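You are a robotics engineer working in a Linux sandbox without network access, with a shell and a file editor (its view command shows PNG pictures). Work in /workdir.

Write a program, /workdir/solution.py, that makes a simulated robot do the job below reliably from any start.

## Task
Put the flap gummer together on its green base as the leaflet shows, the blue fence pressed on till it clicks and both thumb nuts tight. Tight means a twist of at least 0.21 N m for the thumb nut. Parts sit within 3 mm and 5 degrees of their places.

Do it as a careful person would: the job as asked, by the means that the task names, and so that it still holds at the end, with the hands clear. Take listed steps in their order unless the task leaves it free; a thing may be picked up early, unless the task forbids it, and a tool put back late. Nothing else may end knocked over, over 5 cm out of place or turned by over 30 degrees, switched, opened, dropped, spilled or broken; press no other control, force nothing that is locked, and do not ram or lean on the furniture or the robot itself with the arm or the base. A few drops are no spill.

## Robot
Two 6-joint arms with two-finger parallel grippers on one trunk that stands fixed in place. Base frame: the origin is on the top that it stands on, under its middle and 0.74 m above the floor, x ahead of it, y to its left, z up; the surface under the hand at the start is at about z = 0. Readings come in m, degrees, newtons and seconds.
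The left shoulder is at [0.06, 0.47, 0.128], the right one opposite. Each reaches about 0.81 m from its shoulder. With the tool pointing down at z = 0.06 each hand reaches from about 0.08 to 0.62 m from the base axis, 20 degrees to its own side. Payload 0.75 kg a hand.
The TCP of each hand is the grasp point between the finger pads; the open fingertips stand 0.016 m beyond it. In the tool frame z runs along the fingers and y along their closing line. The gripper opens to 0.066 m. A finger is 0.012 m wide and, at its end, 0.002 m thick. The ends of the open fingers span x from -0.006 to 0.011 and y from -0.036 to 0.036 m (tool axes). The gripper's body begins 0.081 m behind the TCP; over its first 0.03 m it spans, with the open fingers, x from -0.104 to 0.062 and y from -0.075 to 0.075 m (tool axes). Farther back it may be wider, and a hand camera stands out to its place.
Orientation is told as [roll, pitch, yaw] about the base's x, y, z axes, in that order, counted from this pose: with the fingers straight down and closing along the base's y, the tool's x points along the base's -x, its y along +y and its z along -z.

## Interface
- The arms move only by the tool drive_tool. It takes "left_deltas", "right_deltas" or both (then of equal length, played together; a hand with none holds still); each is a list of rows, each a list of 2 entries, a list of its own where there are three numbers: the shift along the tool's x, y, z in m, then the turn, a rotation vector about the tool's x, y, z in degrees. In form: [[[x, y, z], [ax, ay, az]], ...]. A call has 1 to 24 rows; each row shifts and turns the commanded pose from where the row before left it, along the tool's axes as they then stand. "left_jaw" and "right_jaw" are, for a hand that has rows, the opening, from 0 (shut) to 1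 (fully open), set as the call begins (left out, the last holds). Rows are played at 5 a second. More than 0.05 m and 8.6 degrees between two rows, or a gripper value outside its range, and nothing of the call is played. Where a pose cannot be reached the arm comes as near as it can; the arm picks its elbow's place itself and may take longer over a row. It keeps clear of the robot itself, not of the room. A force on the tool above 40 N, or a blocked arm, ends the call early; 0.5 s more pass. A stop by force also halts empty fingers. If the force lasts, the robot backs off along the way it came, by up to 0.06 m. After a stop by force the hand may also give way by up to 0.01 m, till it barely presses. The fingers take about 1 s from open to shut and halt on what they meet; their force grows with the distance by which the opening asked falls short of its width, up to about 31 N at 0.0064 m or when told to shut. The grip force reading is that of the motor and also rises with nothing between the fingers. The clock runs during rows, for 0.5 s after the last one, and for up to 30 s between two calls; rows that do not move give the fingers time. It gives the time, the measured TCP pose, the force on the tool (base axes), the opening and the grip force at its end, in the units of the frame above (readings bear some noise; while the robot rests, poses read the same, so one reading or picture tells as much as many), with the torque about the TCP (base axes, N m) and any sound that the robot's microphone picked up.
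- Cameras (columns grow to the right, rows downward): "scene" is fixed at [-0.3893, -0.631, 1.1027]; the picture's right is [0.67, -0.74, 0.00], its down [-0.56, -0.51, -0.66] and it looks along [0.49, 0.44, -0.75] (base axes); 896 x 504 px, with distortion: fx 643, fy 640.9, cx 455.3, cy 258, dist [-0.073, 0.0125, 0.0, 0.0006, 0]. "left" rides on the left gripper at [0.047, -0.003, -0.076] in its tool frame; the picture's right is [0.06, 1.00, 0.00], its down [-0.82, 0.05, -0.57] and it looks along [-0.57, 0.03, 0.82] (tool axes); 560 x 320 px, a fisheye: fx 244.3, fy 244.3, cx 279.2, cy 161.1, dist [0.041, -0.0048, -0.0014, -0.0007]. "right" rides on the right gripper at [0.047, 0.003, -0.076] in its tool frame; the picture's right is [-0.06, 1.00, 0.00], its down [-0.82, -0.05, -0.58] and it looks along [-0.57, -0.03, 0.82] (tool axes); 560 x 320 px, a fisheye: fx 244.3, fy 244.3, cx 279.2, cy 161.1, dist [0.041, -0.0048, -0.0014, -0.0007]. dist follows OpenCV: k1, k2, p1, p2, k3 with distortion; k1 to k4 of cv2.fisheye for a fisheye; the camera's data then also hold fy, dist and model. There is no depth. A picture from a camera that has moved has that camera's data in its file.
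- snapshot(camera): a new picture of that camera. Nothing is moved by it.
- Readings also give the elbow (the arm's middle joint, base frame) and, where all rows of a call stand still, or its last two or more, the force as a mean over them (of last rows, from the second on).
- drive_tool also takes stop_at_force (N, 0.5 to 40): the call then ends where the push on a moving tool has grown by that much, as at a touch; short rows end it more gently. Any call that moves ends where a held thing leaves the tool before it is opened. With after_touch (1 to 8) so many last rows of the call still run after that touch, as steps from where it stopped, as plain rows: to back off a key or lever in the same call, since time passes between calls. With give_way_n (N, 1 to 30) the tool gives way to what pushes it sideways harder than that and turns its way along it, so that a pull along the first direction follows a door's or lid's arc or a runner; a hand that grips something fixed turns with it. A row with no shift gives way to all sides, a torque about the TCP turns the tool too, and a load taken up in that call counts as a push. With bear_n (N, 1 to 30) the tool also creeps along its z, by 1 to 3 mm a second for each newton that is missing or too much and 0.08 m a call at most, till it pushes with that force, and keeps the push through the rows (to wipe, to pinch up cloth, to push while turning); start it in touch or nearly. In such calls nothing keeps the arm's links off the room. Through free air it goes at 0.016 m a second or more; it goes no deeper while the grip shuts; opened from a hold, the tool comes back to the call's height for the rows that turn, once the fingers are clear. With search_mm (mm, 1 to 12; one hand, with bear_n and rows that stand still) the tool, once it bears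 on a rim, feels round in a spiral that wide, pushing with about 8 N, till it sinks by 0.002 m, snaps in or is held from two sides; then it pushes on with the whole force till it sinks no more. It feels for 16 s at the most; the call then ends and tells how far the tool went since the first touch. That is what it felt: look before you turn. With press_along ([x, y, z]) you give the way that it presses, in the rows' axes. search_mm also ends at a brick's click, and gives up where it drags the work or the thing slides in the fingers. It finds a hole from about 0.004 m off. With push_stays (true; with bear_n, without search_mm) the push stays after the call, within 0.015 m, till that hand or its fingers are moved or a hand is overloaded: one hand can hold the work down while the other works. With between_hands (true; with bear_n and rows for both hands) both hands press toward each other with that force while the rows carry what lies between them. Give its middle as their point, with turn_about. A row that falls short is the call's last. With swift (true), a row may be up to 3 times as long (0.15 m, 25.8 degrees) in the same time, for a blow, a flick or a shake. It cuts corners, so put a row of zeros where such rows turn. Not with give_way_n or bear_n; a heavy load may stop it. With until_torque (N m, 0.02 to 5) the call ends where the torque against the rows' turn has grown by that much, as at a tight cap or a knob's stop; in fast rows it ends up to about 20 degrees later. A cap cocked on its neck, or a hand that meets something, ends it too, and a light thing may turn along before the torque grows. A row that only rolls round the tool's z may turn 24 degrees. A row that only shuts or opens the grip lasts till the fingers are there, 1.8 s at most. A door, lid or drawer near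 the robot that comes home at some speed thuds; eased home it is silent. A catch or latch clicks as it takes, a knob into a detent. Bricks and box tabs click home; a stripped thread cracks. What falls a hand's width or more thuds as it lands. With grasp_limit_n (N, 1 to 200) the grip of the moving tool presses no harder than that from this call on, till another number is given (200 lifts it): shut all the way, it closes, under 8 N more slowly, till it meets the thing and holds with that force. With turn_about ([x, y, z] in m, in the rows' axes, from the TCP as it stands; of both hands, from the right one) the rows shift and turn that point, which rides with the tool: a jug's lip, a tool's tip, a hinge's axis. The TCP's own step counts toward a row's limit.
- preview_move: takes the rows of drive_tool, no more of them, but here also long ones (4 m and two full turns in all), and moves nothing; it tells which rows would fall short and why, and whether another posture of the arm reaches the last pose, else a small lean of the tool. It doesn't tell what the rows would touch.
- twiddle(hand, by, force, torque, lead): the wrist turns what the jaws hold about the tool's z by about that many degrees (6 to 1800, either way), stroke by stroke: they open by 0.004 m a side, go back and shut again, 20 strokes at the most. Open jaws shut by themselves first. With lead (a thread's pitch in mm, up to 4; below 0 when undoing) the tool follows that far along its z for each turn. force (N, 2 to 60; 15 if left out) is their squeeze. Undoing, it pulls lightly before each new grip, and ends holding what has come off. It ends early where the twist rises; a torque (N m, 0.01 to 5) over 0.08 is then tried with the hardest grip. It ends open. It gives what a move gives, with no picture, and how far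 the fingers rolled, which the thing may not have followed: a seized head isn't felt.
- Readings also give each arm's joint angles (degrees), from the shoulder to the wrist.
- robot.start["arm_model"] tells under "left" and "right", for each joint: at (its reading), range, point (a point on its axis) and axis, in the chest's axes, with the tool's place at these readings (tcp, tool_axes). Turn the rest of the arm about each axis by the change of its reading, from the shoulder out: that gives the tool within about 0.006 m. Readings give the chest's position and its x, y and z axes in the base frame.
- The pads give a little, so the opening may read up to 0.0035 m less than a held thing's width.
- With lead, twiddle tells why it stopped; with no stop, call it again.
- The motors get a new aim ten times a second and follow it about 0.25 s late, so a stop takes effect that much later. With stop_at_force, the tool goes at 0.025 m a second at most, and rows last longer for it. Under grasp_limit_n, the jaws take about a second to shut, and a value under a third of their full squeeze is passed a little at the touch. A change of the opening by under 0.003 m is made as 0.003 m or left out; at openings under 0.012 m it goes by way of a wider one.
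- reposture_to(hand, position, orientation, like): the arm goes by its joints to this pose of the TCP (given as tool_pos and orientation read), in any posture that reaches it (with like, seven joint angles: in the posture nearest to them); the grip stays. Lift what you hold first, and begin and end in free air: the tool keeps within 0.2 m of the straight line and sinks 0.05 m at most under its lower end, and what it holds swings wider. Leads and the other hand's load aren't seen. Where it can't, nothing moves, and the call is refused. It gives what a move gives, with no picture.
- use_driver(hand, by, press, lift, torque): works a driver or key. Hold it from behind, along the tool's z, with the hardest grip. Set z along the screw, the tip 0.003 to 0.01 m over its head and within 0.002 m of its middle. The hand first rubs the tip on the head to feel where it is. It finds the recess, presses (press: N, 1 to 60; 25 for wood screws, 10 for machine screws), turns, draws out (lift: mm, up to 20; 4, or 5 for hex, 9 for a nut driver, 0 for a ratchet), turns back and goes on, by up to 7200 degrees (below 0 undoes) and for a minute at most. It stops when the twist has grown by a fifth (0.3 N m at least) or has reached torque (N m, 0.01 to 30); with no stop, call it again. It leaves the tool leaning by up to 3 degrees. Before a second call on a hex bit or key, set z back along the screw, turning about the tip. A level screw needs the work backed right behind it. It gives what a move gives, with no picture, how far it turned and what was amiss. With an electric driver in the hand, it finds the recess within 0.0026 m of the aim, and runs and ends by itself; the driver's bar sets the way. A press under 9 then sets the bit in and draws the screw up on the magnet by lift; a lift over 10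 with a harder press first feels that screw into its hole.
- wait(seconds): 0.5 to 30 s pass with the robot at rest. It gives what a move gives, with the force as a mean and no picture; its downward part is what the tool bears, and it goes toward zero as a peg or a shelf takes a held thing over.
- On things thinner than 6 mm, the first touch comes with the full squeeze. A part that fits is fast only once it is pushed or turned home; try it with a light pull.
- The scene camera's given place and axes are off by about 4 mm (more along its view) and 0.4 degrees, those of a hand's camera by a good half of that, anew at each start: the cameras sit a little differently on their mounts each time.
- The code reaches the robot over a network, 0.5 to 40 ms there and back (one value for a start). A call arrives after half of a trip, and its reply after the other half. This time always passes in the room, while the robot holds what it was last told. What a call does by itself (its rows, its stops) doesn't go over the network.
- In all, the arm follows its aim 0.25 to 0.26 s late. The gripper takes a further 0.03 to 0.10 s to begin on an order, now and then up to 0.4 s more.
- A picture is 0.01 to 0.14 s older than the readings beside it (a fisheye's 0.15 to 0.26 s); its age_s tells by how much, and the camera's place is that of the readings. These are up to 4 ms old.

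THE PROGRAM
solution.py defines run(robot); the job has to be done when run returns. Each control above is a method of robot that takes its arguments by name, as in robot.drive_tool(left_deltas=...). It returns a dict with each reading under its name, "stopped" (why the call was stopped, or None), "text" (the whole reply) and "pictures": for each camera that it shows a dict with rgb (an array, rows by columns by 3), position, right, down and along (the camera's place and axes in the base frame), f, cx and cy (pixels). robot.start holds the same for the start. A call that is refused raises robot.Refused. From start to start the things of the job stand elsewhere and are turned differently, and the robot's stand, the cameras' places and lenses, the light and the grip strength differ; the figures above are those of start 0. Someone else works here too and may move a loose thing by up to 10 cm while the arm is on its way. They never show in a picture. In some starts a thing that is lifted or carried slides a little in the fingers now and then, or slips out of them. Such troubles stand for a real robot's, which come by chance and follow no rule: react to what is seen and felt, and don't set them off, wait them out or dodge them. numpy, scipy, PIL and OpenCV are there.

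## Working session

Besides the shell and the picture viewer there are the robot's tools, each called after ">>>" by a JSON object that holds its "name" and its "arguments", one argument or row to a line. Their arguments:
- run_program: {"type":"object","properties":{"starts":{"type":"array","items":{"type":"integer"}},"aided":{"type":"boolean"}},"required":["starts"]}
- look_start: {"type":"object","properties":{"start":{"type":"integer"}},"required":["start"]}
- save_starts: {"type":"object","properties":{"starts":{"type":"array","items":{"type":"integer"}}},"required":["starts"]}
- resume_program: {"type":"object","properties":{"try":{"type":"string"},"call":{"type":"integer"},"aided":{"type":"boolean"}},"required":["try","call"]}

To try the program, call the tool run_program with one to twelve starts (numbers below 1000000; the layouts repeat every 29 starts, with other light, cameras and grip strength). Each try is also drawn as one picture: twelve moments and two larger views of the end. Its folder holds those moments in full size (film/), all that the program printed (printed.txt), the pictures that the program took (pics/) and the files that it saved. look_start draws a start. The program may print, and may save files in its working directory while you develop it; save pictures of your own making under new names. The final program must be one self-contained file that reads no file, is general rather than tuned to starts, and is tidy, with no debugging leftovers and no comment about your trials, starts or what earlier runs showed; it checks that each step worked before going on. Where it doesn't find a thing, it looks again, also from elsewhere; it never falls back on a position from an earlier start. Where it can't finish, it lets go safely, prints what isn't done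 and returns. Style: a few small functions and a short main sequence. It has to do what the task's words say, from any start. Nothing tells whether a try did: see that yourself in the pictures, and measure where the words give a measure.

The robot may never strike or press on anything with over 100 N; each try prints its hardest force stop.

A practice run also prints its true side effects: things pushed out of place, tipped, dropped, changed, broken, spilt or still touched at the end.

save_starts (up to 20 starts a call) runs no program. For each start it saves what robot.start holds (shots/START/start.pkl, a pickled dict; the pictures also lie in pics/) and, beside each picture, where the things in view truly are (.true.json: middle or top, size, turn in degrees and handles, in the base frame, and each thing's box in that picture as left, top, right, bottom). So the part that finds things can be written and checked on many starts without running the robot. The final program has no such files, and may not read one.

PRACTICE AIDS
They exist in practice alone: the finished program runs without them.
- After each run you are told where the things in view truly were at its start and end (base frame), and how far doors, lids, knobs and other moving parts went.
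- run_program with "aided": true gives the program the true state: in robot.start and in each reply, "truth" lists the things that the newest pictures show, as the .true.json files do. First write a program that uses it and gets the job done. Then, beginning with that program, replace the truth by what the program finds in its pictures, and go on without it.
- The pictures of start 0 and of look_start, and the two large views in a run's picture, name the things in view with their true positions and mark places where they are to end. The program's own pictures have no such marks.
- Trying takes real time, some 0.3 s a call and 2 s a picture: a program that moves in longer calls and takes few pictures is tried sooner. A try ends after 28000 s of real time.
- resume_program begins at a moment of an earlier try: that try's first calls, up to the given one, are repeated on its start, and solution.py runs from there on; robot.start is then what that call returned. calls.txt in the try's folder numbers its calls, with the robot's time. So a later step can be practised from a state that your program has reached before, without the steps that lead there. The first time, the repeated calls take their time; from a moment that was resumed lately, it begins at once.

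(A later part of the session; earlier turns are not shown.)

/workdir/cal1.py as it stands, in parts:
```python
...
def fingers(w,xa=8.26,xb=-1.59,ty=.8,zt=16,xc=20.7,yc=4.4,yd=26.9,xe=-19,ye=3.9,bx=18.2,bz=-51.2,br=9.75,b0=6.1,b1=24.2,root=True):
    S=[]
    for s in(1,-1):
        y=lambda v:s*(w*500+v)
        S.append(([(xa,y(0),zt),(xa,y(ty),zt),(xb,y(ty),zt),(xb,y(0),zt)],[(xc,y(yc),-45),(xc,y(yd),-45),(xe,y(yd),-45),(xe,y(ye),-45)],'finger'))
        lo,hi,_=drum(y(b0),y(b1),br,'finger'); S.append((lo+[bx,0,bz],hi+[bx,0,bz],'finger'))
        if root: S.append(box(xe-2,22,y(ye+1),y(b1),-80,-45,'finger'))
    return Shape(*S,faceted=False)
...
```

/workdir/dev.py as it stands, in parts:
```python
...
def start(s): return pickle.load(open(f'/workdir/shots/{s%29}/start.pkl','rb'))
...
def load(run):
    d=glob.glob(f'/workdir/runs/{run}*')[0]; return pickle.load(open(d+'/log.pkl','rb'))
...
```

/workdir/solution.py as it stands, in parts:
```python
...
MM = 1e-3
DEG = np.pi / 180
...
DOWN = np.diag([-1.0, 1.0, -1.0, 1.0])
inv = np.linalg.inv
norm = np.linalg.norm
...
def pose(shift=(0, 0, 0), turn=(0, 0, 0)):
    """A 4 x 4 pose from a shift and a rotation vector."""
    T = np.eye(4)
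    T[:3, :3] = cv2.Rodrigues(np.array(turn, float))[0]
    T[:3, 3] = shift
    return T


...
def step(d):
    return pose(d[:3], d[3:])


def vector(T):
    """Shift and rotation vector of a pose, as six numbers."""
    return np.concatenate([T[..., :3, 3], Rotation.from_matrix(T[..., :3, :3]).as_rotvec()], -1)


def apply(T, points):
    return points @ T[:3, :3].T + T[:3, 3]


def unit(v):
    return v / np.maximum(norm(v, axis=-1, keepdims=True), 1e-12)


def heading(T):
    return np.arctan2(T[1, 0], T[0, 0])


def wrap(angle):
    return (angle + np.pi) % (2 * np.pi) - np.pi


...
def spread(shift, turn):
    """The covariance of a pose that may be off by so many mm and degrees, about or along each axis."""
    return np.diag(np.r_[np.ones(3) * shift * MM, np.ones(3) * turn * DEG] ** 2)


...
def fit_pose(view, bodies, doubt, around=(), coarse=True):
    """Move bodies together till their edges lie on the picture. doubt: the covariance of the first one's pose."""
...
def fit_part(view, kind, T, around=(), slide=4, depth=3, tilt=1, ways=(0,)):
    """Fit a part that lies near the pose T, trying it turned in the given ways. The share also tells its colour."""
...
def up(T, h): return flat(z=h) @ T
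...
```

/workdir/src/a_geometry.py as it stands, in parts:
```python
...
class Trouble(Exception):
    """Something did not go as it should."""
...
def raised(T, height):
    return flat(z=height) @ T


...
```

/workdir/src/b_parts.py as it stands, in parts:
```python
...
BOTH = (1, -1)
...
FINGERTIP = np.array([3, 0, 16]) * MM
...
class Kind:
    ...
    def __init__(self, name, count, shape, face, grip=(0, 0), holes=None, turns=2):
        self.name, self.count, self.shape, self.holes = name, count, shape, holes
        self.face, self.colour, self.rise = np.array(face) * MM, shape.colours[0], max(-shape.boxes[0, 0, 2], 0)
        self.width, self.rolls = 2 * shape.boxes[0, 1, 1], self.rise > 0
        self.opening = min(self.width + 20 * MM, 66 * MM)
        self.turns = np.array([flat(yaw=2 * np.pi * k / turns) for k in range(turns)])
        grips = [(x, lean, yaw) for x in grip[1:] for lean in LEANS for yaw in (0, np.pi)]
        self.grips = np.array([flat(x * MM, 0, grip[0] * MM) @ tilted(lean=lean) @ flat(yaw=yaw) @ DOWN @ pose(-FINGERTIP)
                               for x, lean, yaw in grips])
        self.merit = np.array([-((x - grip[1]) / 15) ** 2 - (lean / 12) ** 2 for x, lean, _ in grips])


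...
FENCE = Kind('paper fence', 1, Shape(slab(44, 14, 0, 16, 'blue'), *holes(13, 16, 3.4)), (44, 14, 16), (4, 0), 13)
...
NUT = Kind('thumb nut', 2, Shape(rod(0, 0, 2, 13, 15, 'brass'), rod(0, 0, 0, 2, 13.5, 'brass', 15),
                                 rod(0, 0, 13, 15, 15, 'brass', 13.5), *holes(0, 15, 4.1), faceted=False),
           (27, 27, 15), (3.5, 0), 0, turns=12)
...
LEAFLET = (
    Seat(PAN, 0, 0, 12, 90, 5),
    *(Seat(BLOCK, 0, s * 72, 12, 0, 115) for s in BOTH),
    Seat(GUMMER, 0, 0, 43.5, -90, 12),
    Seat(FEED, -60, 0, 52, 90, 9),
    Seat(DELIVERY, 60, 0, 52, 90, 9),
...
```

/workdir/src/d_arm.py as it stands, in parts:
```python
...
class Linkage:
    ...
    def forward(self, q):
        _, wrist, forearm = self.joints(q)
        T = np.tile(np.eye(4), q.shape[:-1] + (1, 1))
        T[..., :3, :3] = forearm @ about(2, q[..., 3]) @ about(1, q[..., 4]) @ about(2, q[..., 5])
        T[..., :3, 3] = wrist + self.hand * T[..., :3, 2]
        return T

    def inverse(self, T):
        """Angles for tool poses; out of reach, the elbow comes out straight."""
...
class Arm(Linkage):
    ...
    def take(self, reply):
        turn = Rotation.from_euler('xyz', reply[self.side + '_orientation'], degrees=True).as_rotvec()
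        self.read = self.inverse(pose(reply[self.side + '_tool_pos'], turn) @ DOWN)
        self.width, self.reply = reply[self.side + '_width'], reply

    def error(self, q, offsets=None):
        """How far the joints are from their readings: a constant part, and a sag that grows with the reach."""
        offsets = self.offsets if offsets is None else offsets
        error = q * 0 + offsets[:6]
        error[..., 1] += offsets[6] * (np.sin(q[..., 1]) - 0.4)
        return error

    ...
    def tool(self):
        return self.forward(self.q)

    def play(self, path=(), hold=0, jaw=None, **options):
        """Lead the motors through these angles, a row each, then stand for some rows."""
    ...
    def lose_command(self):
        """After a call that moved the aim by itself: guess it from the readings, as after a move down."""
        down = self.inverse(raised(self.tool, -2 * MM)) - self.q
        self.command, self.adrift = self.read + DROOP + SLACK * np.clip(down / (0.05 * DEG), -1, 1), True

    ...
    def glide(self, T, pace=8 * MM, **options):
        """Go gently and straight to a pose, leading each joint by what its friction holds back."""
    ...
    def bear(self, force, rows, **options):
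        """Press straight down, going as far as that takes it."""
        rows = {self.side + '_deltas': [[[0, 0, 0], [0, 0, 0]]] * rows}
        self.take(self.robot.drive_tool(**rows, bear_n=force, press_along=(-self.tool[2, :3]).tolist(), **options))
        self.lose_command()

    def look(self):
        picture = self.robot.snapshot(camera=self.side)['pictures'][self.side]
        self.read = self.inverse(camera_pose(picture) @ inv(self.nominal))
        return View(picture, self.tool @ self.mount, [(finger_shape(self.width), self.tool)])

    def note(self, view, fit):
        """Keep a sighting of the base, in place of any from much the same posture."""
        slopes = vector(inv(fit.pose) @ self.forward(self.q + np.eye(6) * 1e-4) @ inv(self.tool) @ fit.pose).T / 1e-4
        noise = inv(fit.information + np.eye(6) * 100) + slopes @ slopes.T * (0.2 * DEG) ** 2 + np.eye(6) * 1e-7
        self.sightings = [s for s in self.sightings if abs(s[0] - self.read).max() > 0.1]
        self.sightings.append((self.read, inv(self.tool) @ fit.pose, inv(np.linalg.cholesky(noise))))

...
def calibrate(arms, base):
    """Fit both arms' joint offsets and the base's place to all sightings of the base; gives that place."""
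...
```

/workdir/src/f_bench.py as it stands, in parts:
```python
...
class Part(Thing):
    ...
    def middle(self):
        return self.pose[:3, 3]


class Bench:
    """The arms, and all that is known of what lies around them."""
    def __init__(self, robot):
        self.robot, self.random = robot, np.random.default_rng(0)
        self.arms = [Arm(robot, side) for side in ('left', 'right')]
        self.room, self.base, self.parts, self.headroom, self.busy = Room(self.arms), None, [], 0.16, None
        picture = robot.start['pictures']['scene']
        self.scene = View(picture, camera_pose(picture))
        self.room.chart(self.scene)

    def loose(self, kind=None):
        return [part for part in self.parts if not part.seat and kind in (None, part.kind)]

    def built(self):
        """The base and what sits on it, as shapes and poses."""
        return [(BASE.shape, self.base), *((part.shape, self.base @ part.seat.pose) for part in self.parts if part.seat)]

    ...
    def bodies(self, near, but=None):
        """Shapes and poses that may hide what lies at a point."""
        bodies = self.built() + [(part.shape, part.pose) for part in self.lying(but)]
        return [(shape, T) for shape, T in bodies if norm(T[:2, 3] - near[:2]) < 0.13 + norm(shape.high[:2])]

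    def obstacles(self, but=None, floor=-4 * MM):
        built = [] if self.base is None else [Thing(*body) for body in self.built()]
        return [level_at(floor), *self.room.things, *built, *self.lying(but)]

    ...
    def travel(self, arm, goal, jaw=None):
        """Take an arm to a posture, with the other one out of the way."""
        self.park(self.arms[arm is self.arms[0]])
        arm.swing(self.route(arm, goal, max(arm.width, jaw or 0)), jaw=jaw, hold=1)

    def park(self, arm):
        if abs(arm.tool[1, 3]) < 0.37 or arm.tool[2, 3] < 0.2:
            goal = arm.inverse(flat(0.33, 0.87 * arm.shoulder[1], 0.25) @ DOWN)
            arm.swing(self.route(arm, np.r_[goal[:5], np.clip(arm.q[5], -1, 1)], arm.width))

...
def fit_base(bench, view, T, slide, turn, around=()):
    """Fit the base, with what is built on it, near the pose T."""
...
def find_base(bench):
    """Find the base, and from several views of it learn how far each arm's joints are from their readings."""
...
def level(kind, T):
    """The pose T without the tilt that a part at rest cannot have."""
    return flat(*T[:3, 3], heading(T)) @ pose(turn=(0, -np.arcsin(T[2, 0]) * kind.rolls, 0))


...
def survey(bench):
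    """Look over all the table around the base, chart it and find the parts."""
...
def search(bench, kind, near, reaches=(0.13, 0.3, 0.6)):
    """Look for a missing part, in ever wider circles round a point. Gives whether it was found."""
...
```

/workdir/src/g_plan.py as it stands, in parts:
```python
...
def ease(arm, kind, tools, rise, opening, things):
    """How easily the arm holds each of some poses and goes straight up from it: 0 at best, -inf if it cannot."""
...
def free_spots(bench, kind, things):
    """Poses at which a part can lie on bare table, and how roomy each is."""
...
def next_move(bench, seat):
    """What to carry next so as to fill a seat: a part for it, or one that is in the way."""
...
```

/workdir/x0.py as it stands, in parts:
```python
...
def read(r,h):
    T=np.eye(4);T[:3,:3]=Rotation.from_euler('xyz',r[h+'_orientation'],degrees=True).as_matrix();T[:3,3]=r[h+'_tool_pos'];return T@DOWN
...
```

View /workdir/start0/pics/000_scene.png

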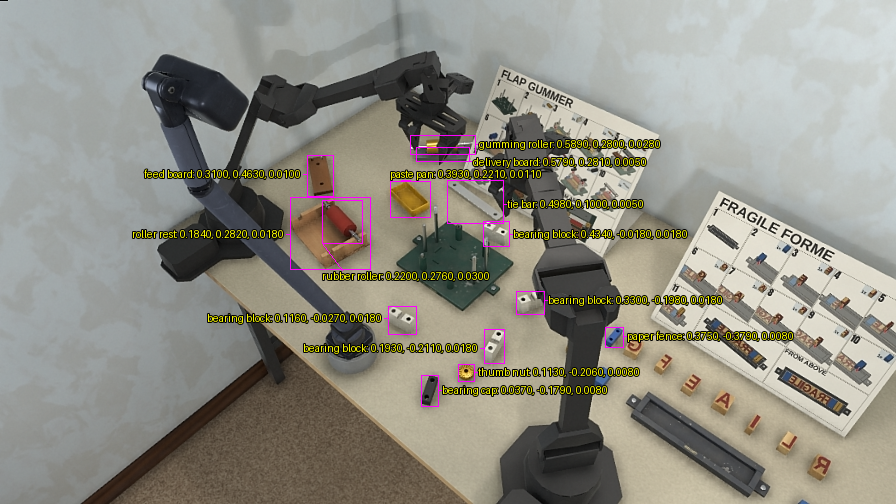

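```bash
cd /workdir && cat > src/h_handling.py <<'EOF'


# ---------------------------------------------------------------- handling

def holds(arm):
    return arm.part is not None and -5 * MM < arm.width - arm.part.kind.width < 3 * MM


def follow(bench, arm, part):
    """Look at a lying part and bring its pose up to date."""
    kind, view, around = part.kind, arm.look(), bench.bodies(part.middle, part)
    for slide in (3, 8):
        fit = fit_part(view, kind, part.pose, around, slide, slide, 0.7 + 2 * kind.rolls)
        say('   follow %.2f %.2f %d' % (fit.share, fit.colour, fit.count), inv(part.pose) @ fit.pose)  # dev
        if fit.share > 0.6 and fit.colour > 0.2 and fit.count > 40:
            part.pose = level(kind, fit.pose)
            return
    bench.forget(part)
    raise Trouble(f'the {kind.name} is not where it was')


def pick(bench, move):
    arm, part = move.arm, move.part
    planned = part.pose = part.pose @ move.turn
    bench.travel(arm, arm.inverse(raised(part.pose @ move.grip, LIFT)), jaw=part.kind.opening)
    for height in (0.02, 0, 0, 0):
        follow(bench, arm, part)
        miss = vector(move.grip @ inv(arm.tool) @ part.pose)
        if (abs(miss) < [2.5 * MM, 2 * MM, 1.5 * MM, 1, 1, 1]).all():
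            break
        if norm(planned[:2, 3] - part.middle[:2]) > 0.015 or abs(wrap(heading(planned) - heading(part.pose))) > 10 * DEG:
            raise Trouble(f'the {part.kind.name} has been moved')
        arm.glide(raised(part.pose @ move.grip, height), pace=(8 if height else 4) * MM, hold=1)
    say('   grasp miss', step(miss))  # dev
    before = arm.tool
    arm.play(hold=2, jaw=0)
    arm.part, arm.held = part, inv(arm.tool) @ before @ inv(move.grip) @ step(miss * [1, 0, 1, 0, 1, 0])
    arm.held = inv(move.grip) @ step(vector(move.grip @ arm.held) * [1, 0, 1, 0, 1, 0])
    say('   width %.1f' % (arm.width / MM))  # dev
    if not holds(arm):
        raise Trouble(f'the fingers missed the {part.kind.name}')
    arm.glide(raised(arm.tool, LIFT), pace=12 * MM, hold=1)
    check_hold(bench, arm, arm.look())


def check_hold(bench, arm, view):
    """See how the part sits in the fingers."""
    if not holds(arm):
        raise Trouble(f'the {arm.part.kind.name} has slipped out')
    body = [(arm.part.shape, arm.tool @ arm.held)]
    around = bench.bodies(arm.tool[:3, 3])
    fit = fit_pose(view, body, spread([1.5, 0.3, 1.5], [0.3, 1, 0.3]), around, coarse=False)
    say('   held %.2f %d' % (fit.share, fit.count), inv(body[0][1]) @ fit.pose)  # dev
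    if fit.share < 0.75:
        wide = fit_pose(view, body, spread([4, 0.4, 4], [0.4, 6, 0.4]), around)
        say('   held wide %.2f %d' % (wide.share, wide.count), inv(body[0][1]) @ wide.pose)  # dev
        fit = wide if wide.share > fit.share + 0.1 else fit
    arm.held = inv(arm.tool) @ fit.pose


def release(arm, rise):
    """Open the fingers a little and draw them straight up."""
    part = arm.part
    part.pose, arm.part = level(part.kind, arm.tool @ arm.held), None
    arm.play(hold=2, jaw=part.kind.width + 10 * MM)
    top = raised(arm.tool, rise)
    arm.glide(raised(arm.tool, 0.02), pace=5 * MM)
    arm.glide(top, pace=15 * MM, hold=1)


def put_down(bench, arm, goal):
    bench.travel(arm, arm.inverse(raised(goal @ inv(arm.held), LIFT)))
    check_hold(bench, arm, arm.look())
    arm.glide(raised(goal @ inv(arm.held), 4 * MM))
    arm.bear(2, 6)
    say('   put', inv(goal) @ arm.tool @ arm.held)  # dev
    release(arm, LIFT)


def sight(bench, arm, base):
    """Where the base is as this hand sees it now, with the part in the fingers checked, too."""
    view = arm.look()
    check_hold(bench, arm, view)
    fit = fit_base(bench, view, base, 3, 0.7, [(arm.part.shape, arm.tool @ arm.held)])
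    say('   base %.2f %d' % (fit.share, fit.count), inv(base) @ fit.pose)  # dev
    if fit.share < 0.5:
        raise Trouble('the base does not show as it should')
    return fit.pose


def offset(arm, goal):
    """How far the ends of the held part are to the side of a goal, and how high its middle is over it."""
    ends = np.outer(BOTH, [arm.part.kind.face[0] * 0.4, 0, 0])
    shift = apply(inv(goal) @ arm.tool @ arm.held, ends) - ends
    return norm(shift[:, :2], axis=1).max(), shift[:, 2].mean()


def line_up(bench, arm, seat, place):
    """Bring the held part right over its place on the base; gives the base's pose as seen from there."""
    base = bench.base
    for height in (seat.entry + 12 * MM, *[seat.entry + 3 * MM] * 5):
        base = sight(bench, arm, base)
        aside, over = offset(arm, base @ place)
        say('  over seat', inv(base @ place) @ arm.tool @ arm.held)  # dev
        if aside < 0.9 * MM and over < seat.entry + 6 * MM:
            break
        if over < seat.entry + 6 * MM:
            arm.glide(raised(base @ place @ inv(arm.held), height + 7 * MM), pace=4 * MM)
        arm.glide(raised(base @ place @ inv(arm.held), height), pace=4 * MM, hold=1)
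    return base


def sink(arm, goal, force):
    """Press the held part down till it is at its goal or goes no further; gives how much is left."""
    left = offset(arm, goal)[1]
    while True:
        arm.bear(force, int(np.clip(left / 0.003 + 4, 4, 24)))
        before, left = left, offset(arm, goal)[1]
        say('  sunk', inv(goal) @ arm.tool @ arm.held)  # dev
        if left < 1 * MM or left > before - 1 * MM:
            return left


def insert(bench, move):
    arm, seat, place = move.arm, move.seat, inv(bench.base) @ move.goal
    bench.travel(arm, arm.inverse(raised(move.goal @ inv(arm.held), seat.hover)))
    base = line_up(bench, arm, seat, place)
    end = {NUT: seat.entry, FENCE: 5 * MM}.get(seat.kind, 0)
    for _ in range(3):
        if sink(arm, raised(base @ place, end), 3) < 2 * MM:
            break
        arm.bear(6, 4, search_mm=3)
    arm.play(hold=1)
    base = sight(bench, arm, base)
    say('  in seat', inv(base @ place) @ arm.tool @ arm.held)  # dev
    if seat.kind is FENCE:
        for force in (10, 20, 28):  # dev
            arm.bear(force, 8)  # dev
            say('  pressed', inv(base @ place) @ arm.tool @ arm.held)  # dev
            arm.look()  # dev
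    if seat.kind is NUT:
        for _ in range(5):
            arm.take(bench.robot.twiddle(hand=arm.side, by=1800, force=15, torque=0.3, lead=2))
            say(arm.reply['text'].split('\n')[0:3], arm.reply['stopped'])  # dev
            say('  turned', inv(base @ place) @ arm.tool @ arm.held)  # dev
            arm.look()  # dev
            if arm.reply['stopped'] or offset(arm, base @ place)[1] < 1 * MM:
                break
        arm.lose_command()
    release(arm, seat.hover)
    view = arm.look()
    fit = fit_base(bench, view, bench.base, 3, 0.7, [(seat.kind.shape, bench.base @ seat.pose)])
    seen = fit_part(view, seat.kind, fit.pose @ seat.pose, [(shape, fit.pose @ inv(bench.base) @ T) for shape, T in bench.built()], 2, 2, 2)
    say('  check base %.2f part %.2f %.2f %d' % (fit.share, seen.share, seen.colour, seen.count), inv(fit.pose @ seat.pose) @ seen.pose)  # dev
    move.part.seat = seat
    if fit.share > 0.7:
        arm.note(view, fit)
        bench.base = calibrate(bench.arms, bench.base)


def carry(bench, move):
    if move.part is None:
        raise Trouble('no hand can take the part')
    say(f'MOVE {move.part.kind.name} {move.arm.side} score {move.score:.1f} {"seat" if move.seat else "relay"} grip', move.grip @ DOWN)  # dev
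    pick(bench, move)
    if move.seat:
        insert(bench, move)
    else:
        put_down(bench, move.arm, move.goal)


def recover(bench):
    """After some trouble: lay down what is still held, and raise the hands."""
    for arm in bench.arms:
        if arm.part and not holds(arm):
            arm.part.pose = arm.tool @ arm.held
            bench.forget(arm.part)
            arm.part = None
            arm.play(hold=2, jaw=0.04)
        if arm.tool[2, 3] < 0.16:
            arm.glide(raised(arm.tool, LIFT))
        if arm.part:
            things = bench.obstacles()
            spots, scores = free_spots(bench, arm.part.kind, things)
            scores = scores + ease(arm, arm.part.kind, spots @ inv(arm.held), LIFT, arm.part.kind.opening, things)
            put_down(bench, arm, spots[scores.argmax()])


def fill(bench, seat):
    """Carry parts till a seat is filled."""
    for _ in range(10):
        try:
            if not bench.loose(seat.kind):
                search(bench, seat.kind, bench.lost.get(seat.kind, bench.base[:3, 3]))
            carry(bench, next_move(bench, seat))
        except Trouble as trouble:
            print(trouble)
            recover(bench)
        if any(part.seat is seat for part in bench.parts):
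            return
    raise Trouble(f'the {seat.kind.name} would not go to its place')


def run(robot):
    bench = Bench(robot)
    find_base(bench)
    survey(bench)
    say('base', bench.base)  # dev
    for arm in bench.arms: say('offsets', (arm.offsets / DEG).round(1))  # dev
    for part in bench.parts: say(part.kind.name, part.pose)  # dev
    for seat in LEAFLET:
        fill(bench, seat)
    for arm in bench.arms:
        bench.park(arm)
EOF
python - <<'EOF'
import re
p='/workdir/src/d_arm.py'; s=open(p).read()
s=s.replace("""        rows = {self.side + '_deltas': [[[0, 0, 0], [0, 0, 0]]] * rows}
        self.take(self.robot.drive_tool(**rows, bear_n=force, press_along=(-self.tool[2, :3]).tolist(), **options))
""","""        rows, below = {self.side + '_deltas': [[[0, 0, 0], [0, 0, 0]]] * rows}, self.inverse(raised(self.tool, -0.02))
        way = unit(apply(inv(self.forward(self.read)), self.forward(below - self.error(below))[:3, 3]))
        self.take(self.robot.drive_tool(**rows, bear_n=force, press_along=way.tolist(), **options))
        say('      bear', force, options, brief(self.reply, self.side))  # dev
""")
open(p,'w').write(s)
p='/workdir/src/b_parts.py'; s=open(p).read()
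s=s.replace("""@ DOWN @ pose(-FINGERTIP)
""","""@ DOWN @ pose(-tip)
""").replace("""        grips = [(x, lean, yaw)""","""        tip = FINGERTIP * [turns <= 2, 1, 1]
        grips = [(x, lean, yaw)""")
open(p,'w').write(s)
p='/workdir/src/f_bench.py'; s=open(p).read()
s=s.replace("""        picture = robot.start['pictures']['scene']
""","""        self.lost = {}
        picture = robot.start['pictures']['scene']
""").replace("""    def built(self):""","""    def forget(self, part):
        self.parts.remove(part)
        self.lost[part.kind] = part.middle

    def built(self):""")
open(p,'w').write(s)
EOF
cat > spy.py <<'EOF'

# ---- development only: logs every call
import pickle as _pickle, time as _time, traceback as _tb
np.set_printoptions(suppress=True, linewidth=200)
SPY = None
def say(*items):
    out = []
    for it in items:
        if isinstance(it, np.ndarray) and it.shape == (4, 4):
            v = vector(it); out.append('[%.1f %.1f %.1f | %.1f %.1f %.1f]' % (*(v[:3] / MM), *(v[3:] / DEG)))
        else: out.append(str(it))
    print('%4d' % (len(SPY.log) if SPY else 0), *out)
def brief(r, side):
    keep = [l for l in r['text'].split('\n') if not l.startswith(('chest', 'left_', 'right_', 't:', 'truth'))]
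    return 'F %s ' % r[side + '_contact_force'] + ' | '.join(keep)[:400]
class Spy:
    def __init__(s, robot):
        s.robot, s.start, s.Refused, s.log = robot, robot.start, robot.Refused, []
    def __getattr__(s, name):
        def call(**kw):
            try:
                r = getattr(s.robot, name)(**kw)
            except s.Refused as e:
                s.log.append((name, kw, 'refused: %s' % e)); print('REFUSED', name, e); raise
            s.log.append((name, kw, r))
            return r
        return call
_run = run
def run(robot):
    global SPY
    SPY = Spy(robot)
    try:
        _run(SPY)
    except Exception:
        print(_tb.format_exc())
    finally:
        print('\n' * 40 + 'cpu', round(_time.process_time()), 'calls', len(SPY.log))
        _pickle.dump((robot.start, SPY.log), open('log.pkl', 'wb'))
EOF
cat > build.sh <<'EOF'
#!/bin/sh
cd /workdir
if [ "$1" = final ]; then cat src/*.py | grep -v '# dev$' > solution.py; else cat src/*.py spy.py "$@" > solution.py; fi
python -c "import ast;ast.parse(open('/workdir/solution.py').read())"
EOF
chmod +x build.sh; ./build.sh
python - <<'EOF'
import pickle
st,log=pickle.load(open('/workdir/runs/009_start0/log.pkl','rb'))
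for n,kw,r in log:
    if 'search_mm' in kw: print({k:v for k,v in r.items() if k not in('truth','pictures')}); break
EOF
```

```text
{'stopped': None, 'text': "t: 37.8\nleft_tool_pos: [0.3403, 0.3971, 0.2595]\nleft_orientation: [-2.8, -0.2, -2.2]\nleft_contact_force: [1.6, -1.0, -0.4]\nleft_mean force: [1.35, -0.56, 0.44]\nleft_wrist_torque: [0.0, 0.03, 0.07]\nleft_width: 0.0659\nleft_grasp_force: 0.2\nleft_joint angles: [12.8, -13.4, 0.0, 98.6, 2.7, 94.2, 10.7]\nleft_elbow: [0.0489, 0.4732, 0.434]\nright_tool_pos: [0.323, -0.073, 0.1038]\nright_orientation: [2.5, -0.9, 1.2]\nright_contact_force: [0.7, 0.2, 1.7]\nright_mean force: [1.2, 0.38, 4.35]\nright_wrist_torque: [-0.03, 0.06, -0.05]\nright_width: 0.0173\nright_grasp_force: 31.0\nright_joint angles: [56.2, 24.1, 0.0, 80.2, 0.8, 73.2, 54.7]\nright_elbow: [0.1592, -0.323, 0.3769]\nright joints allow a turn about the tool's z of: [120.0, -230.0]\nthe right tool went since the first touch: [0.0002, -0.0009, -0.0455]\nchest position: [0.0, -0.0, 0.1279]\nchest axes: [[1.0, 0.0, 0.0], [0.0, 1.0, 0.0], [0.0, 0.0, 1.0]]", 't': 37.8, 'left_tool_pos': [0.3403, 0.3971, 0.2595], 'left_orientation': [-2.8, -0.2, -2.2], 'left_contact_force': [1.6, -1.0, -0.4], 'left_mean force': [1.35, -0.56, 0.44], 'left_wrist_torque': [0.0, 0.03, 0.07], 'left_width': 0.0659, 'left_grasp_force': 0.2, 'left_joint angles': [12.8, -13.4, 0.0, 98.6, 2.7, 94.2, 10.7], 'left_elbow': [0.0489, 0.4732, 0.434], 'right_tool_pos': [0.323, -0.073, 0.1038], 'right_orientation': [2.5, -0.9, 1.2], 'right_contact_force': [0.7, 0.2, 1.7], 'right_mean force': [1.2, 0.38, 4.35], 'right_wrist_torque': [-0.03, 0.06, -0.05], 'right_width': 0.0173, 'right_grasp_force': 31.0, 'right_joint angles': [56.2, 24.1, 0.0, 80.2, 0.8, 73.2, 54.7], 'right_elbow': [0.1592, -0.323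, 0.3769], "right joints allow a turn about the tool's z of": [120.0, -230.0], 'the right tool went since the first touch': [0.0002, -0.0009, -0.0455], 'chest position': [0.0, -0.0, 0.1279], 'chest axes': [[1.0, 0.0, 0.0], [0.0, 1.0, 0.0], [0.0, 0.0, 1.0]]}
```

```bash
cd /workdir && python - <<'EOF'
p='/workdir/spy.py'; s=open(p).read()
a=s.index("def brief"); b=s.index("class Spy")
s=s[:a]+'''def brief(r, side):
    extra = {k: v for k, v in r.items() if v is not None and not k.startswith(('chest', 'left', 'right')) and k not in ('text', 't', 'truth', 'pictures')}
    return 'F %s %s' % (r[side + '_contact_force'], extra or '')
'''+s[b:]
open(p,'w').write(s)
p='/workdir/src/h_handling.py'; s=open(p).read()
s=s.replace("say(arm.reply['text'].split('\\n')[0:3], arm.reply['stopped'])","say(brief(arm.reply, arm.side), arm.reply[arm.side + '_wrist_torque'])")
open(p,'w').write(s)
EOF
./build.sh
```

```text
(no output)
```

>>> {"name": "run_program", "arguments": {
  "starts": [1,6],
  "aided": true
}}

```text
start 1: the program ran to its end; ended at 113 s after 68 calls; force stops 0; side effects: none; picture: runs/010_start1/film.png
truly, at the start (base frame, m): paste pan middle [0.343, 0.293, 0.011], turned -88.0 degrees; bearing block middle [0.255, -0.076, 0.018], turned -93.0 degrees; bearing block middle [0.408, -0.268, 0.018], turned -42.0 degrees; bearing block middle [0.072, -0.25, 0.018], turned 103.0 degrees; bearing block middle [0.417, 0.179, 0.018], turned 149.0 degrees; gumming roller middle [0.198, 0.361, 0.03], turned -86.0 degrees; rubber roller middle [0.1, 0.219, 0.018], turned 114.0 degrees; feed board middle [0.394, 0.505, 0.01], turned 66.0 degrees; delivery board middle [0.56, 0.491, 0.005], turned -129.0 degrees; bearing cap middle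 [0.446, 0.055, 0.008], turned 105.0 degrees; bearing cap middle [0.361, -0.107, 0.008], turned 25.0 degrees; tie bar middle [0.466, 0.318, 0.005], turned -121.0 degrees; paper fence middle [0.269, -0.172, 0.008], turned 136.0 degrees; thumb nut middle [0.399, -0.178, 0.008], turned -9.0 degrees; thumb nut middle [0.112, -0.1, 0.008], turned 113.0 degrees; leaflet middle [0.516, -0.52, 0.133], turned -90.0 degrees
truly, at the end (base frame, m): paste pan middle [0.343, 0.293, 0.011], turned -88.0 degrees; bearing block middle [0.255, -0.076, 0.018], turned -93.0 degrees; bearing block middle [0.408, -0.268, 0.018], turned -42.0 degrees; bearing block middle [0.072, -0.25, 0.018], turned 103.0 degrees; bearing block middle [0.417, 0.179, 0.018], turned 149.0 degrees; gumming roller middle [0.198, 0.361, 0.03], turned -86.0 degrees; rubber roller middle [0.1, 0.219, 0.018], turned 114.0 degrees; feed board middle [0.394, 0.505, 0.01], turned 66.0 degrees; delivery board middle [0.56, 0.491, 0.005], turned -129.0 degrees; bearing cap middle [0.446, 0.055, 0.008], turned 105.0 degrees; bearing cap middle [0.361, -0.107, 0.008], turned 25.0 degrees; tie bar middle [0.466, 0.318, 0.005], turned -121.0 degrees; paper fence middle [0.269, -0.172, 0.008], turned 136.0 degrees; thumb nut middle [0.399, -0.178, 0.008], turned -9.0 degrees; thumb nut middle [0.112, -0.1, 0.008], turned 113.0 degrees; roller rest middle [0.233, 0.372, 0.018], turned -86.0 degrees
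fsets [ 1.   0.3 -0.2 -3.1 -1.1  1.9 -0.4]
  65 gumming roller [202.5 371.1 30.5 | 3.2 3.5 -85.0]
  65 rubber roller [105.1 219.8 16.5 | 1.3 -0.8 114.3]
  65 paste pan [352.8 291.3 -0.6 | 0.0 0.0 91.6]
  65 feed board [397.6 508.2 -3.3 | -0.0 -0.0 -113.6]
  65 delivery board [566.3 490.2 -0.5 | 0.0 0.0 51.8]
  65 tie bar [471.1 317.2 -0.9 | 0.0 0.0 59.3]
  65 bearing block [255.3 -81.6 0.4 | 0.0 0.0 175.5]
  65 bearing block [420.4 177.8 -0.1 | 0.0 0.0 59.0]
  65 bearing block [412.7 -268.4 0.3 | 0.0 0.0 48.6]
  65 bearing block [77.1 -254.6 -0.4 | 0.0 0.0 13.4]
  65 bearing cap [366.1 -108.8 -0.9 | 0.0 0.0 115.5]
  65 bearing cap [450.6 46.9 -1.1 | 0.0 0.0 14.5]
  65 paper fence [273.7 -176.1 1.2 | 0.0 0.0 45.4]
  65 thumb nut [114.8 -101.9 0.2 | 0.0 0.0 130.1]
  65 thumb nut [404.7 -177.9 0.6 | 0.0 0.0 -0.0]
  65 roller rest [242.0 370.1 1.5 | 0.0 0.0 93.8]
  65 MOVE paste pan left score -1.5 seat grip [-11.3 0.0 29.2 | 9.4 0.0 179.8]
  67    follow 0.80 0.80 49 [2.1 2.7 -2.3 | -0.0 0.2 1.3]
REFUSED drive_tool row 1 steps farther than a row can; nothing moved
Traceback (most recent call last):
  File "solution.py", line 1449, in run
    _run(SPY)
    ~~~~^^^^^
  File "solution.py", line 1414, in run
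    fill(bench, seat)
    ~~~~^^^^^^^^^^^^^
  File "solution.py", line 1397, in fill
    carry(bench, next_move(bench, seat))
    ~~~~~^^^^^^^^^^^^^^^^^^^^^^^^^^^^^^^
  File "solution.py", line 1367, in carry
    pick(bench, move)
    ~~~~^^^^^^^^^^^^^
  File "solution.py", line 1235, in pick
    arm.glide(raised(part.pose @ move.grip, height), pace=(8 if height else 4) * MM, hold=1)
    ~~~~~~~~~^^^^^^^^^^^^^^^^^^^^^^^^^^^^^^^^^^^^^^^^^^^^^^^^^^^^^^^^^^^^^^^^^^^^^^^^^^^^^^^
  File "solution.py", line 760, in glide
    self.play(q[1:] - self.error(q[1:]) + DROOP + lead, **options)
    ~~~~~~~~~^^^^^^^^^^^^^^^^^^^^^^^^^^^^^^^^^^^^^^^^^^^^^^^^^^^^^
  File "solution.py", line 723, in play
    self.take(self.robot.drive_tool(**{self.side + '_deltas': rows[first:first + 24]}, **options))
              ~~~~~~~~~~~~~~~~~~~~~^^^^^^^^^^^^^^^^^^^^^^^^^^^^^^^^^^^^^^^^^^^^^^^^^^^^^^^^^^^^^^
  File "solution.py", line 1438, in call
    r = getattr(s.robot, name)(**kw)
Refused: row 1 steps farther than a row can; nothing moved









































cpu 21 calls 68

start 6: the program ran to its end; ended at 64 s after 39 calls; force stops 1, the hardest at 49 N; side effects: none; picture: runs/010_start6/film.png
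truly, at the start (base frame, m): paste pan middle [0.466, 0.201, 0.011], turned 39.0 degrees; bearing block middle [0.244, 0.216, 0.018], turned -85.0 degrees; bearing block middle [0.136, -0.049, 0.018], turned 79.0 degrees; bearing block middle [0.099, 0.026, 0.018], turned 13.0 degrees; bearing block middle [0.409, -0.224, 0.018], turned -174.0 degrees; gumming roller middle [0.077, 0.237, 0.019], turned -57.0 degrees; rubber roller middle [0.483, 0.45, 0.028], turned -103.0 degrees; feed board middle [0.359, 0.525, 0.01], turned -37.0 degrees; delivery board middle [0.494, 0.408, 0.005], turned -92.0 degrees; bearing cap middle [0.477, -0.095, 0.008], turned 124.0 degrees; bearing cap middle [0.354, -0.272, 0.008], turned -147.0 degrees; tie bar middle [0.593, 0.396, 0.005], turned 74.0 degrees; paper fence middle [0.339, -0.172, 0.008], turned 29.0 degrees; thumb nut middle [0.068, -0.186, 0.008], turned 93.0 degrees; thumb nut middle [0.468, 0.026, 0.008], turned -73.0 degrees; roller rest middle [0.282, 0.335, 0.018], turned -90.0 degrees
truly, at the end (base frame, m): paste pan middle [0.466, 0.201, 0.011], turned 39.0 degrees; bearing block middle [0.244, 0.216, 0.018], turned -85.0 degrees; bearing block middle [0.136, -0.049, 0.018], turned 79.0 degrees; bearing block middle [0.099, 0.026, 0.018], turned 13.0 degrees; bearing block middle [0.409, -0.224, 0.018], turned -174.0 degrees; gumming roller middle [0.077, 0.237, 0.019], turned -57.0 degrees; rubber roller middle [0.483, 0.45, 0.028], turned -103.0 degrees; feed board middle [0.359, 0.525, 0.01], turned -37.0 degrees; delivery board middle [0.494, 0.408, 0.005], turned -92.0 degrees; bearing cap middle [0.477, -0.095, 0.008], turned 124.0 degrees; bearing cap middle [0.354, -0.272, 0.008], turned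 -147.0 degrees; tie bar middle [0.593, 0.396, 0.005], turned 74.0 degrees; paper fence middle [0.339, -0.172, 0.008], turned 29.0 degrees; thumb nut middle [0.068, -0.186, 0.008], turned 93.0 degrees; thumb nut middle [0.468, 0.026, 0.008], turned -73.0 degrees; leaflet middle [0.566, -0.57, 0.133], turned -90.0 degrees
Traceback (most recent call last):
  File "solution.py", line 1449, in run
    _run(SPY)
    ~~~~^^^^^
  File "solution.py", line 1409, in run
    survey(bench)
    ~~~~~~^^^^^^^
  File "solution.py", line 1067, in survey
    _, view, shown = bench.look_over(points, unseen)
                     ~~~~~~~~~~~~~~~^^^^^^^^^^^^^^^^
  File "solution.py", line 970, in look_over
    self.travel(arm, q, jaw=0.066)
    ~~~~~~~~~~~^^^^^^^^^^^^^^^^^^^
  File "solution.py", line 938, in travel
    arm.swing(self.route(arm, goal, max(arm.width, jaw or 0)), jaw=jaw, hold=1)
    ~~~~~~~~~^^^^^^^^^^^^^^^^^^^^^^^^^^^^^^^^^^^^^^^^^^^^^^^^^^^^^^^^^^^^^^^^^^
  File "solution.py", line 749, in swing
    self.play(path[1:], **options)
    ~~~~~~~~~^^^^^^^^^^^^^^^^^^^^^
  File "solution.py", line 726, in play
    raise Trouble(f'the {self.side} arm stopped: {self.reply["stopped"]}')
<run_path>.Trouble: the left arm stopped: stopped in row 11 (left hand): the force on the tool passed its limit at 49 N (the readings are from after the stop); the commanded pose is now the measured one









































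cpu 4 calls 39
```

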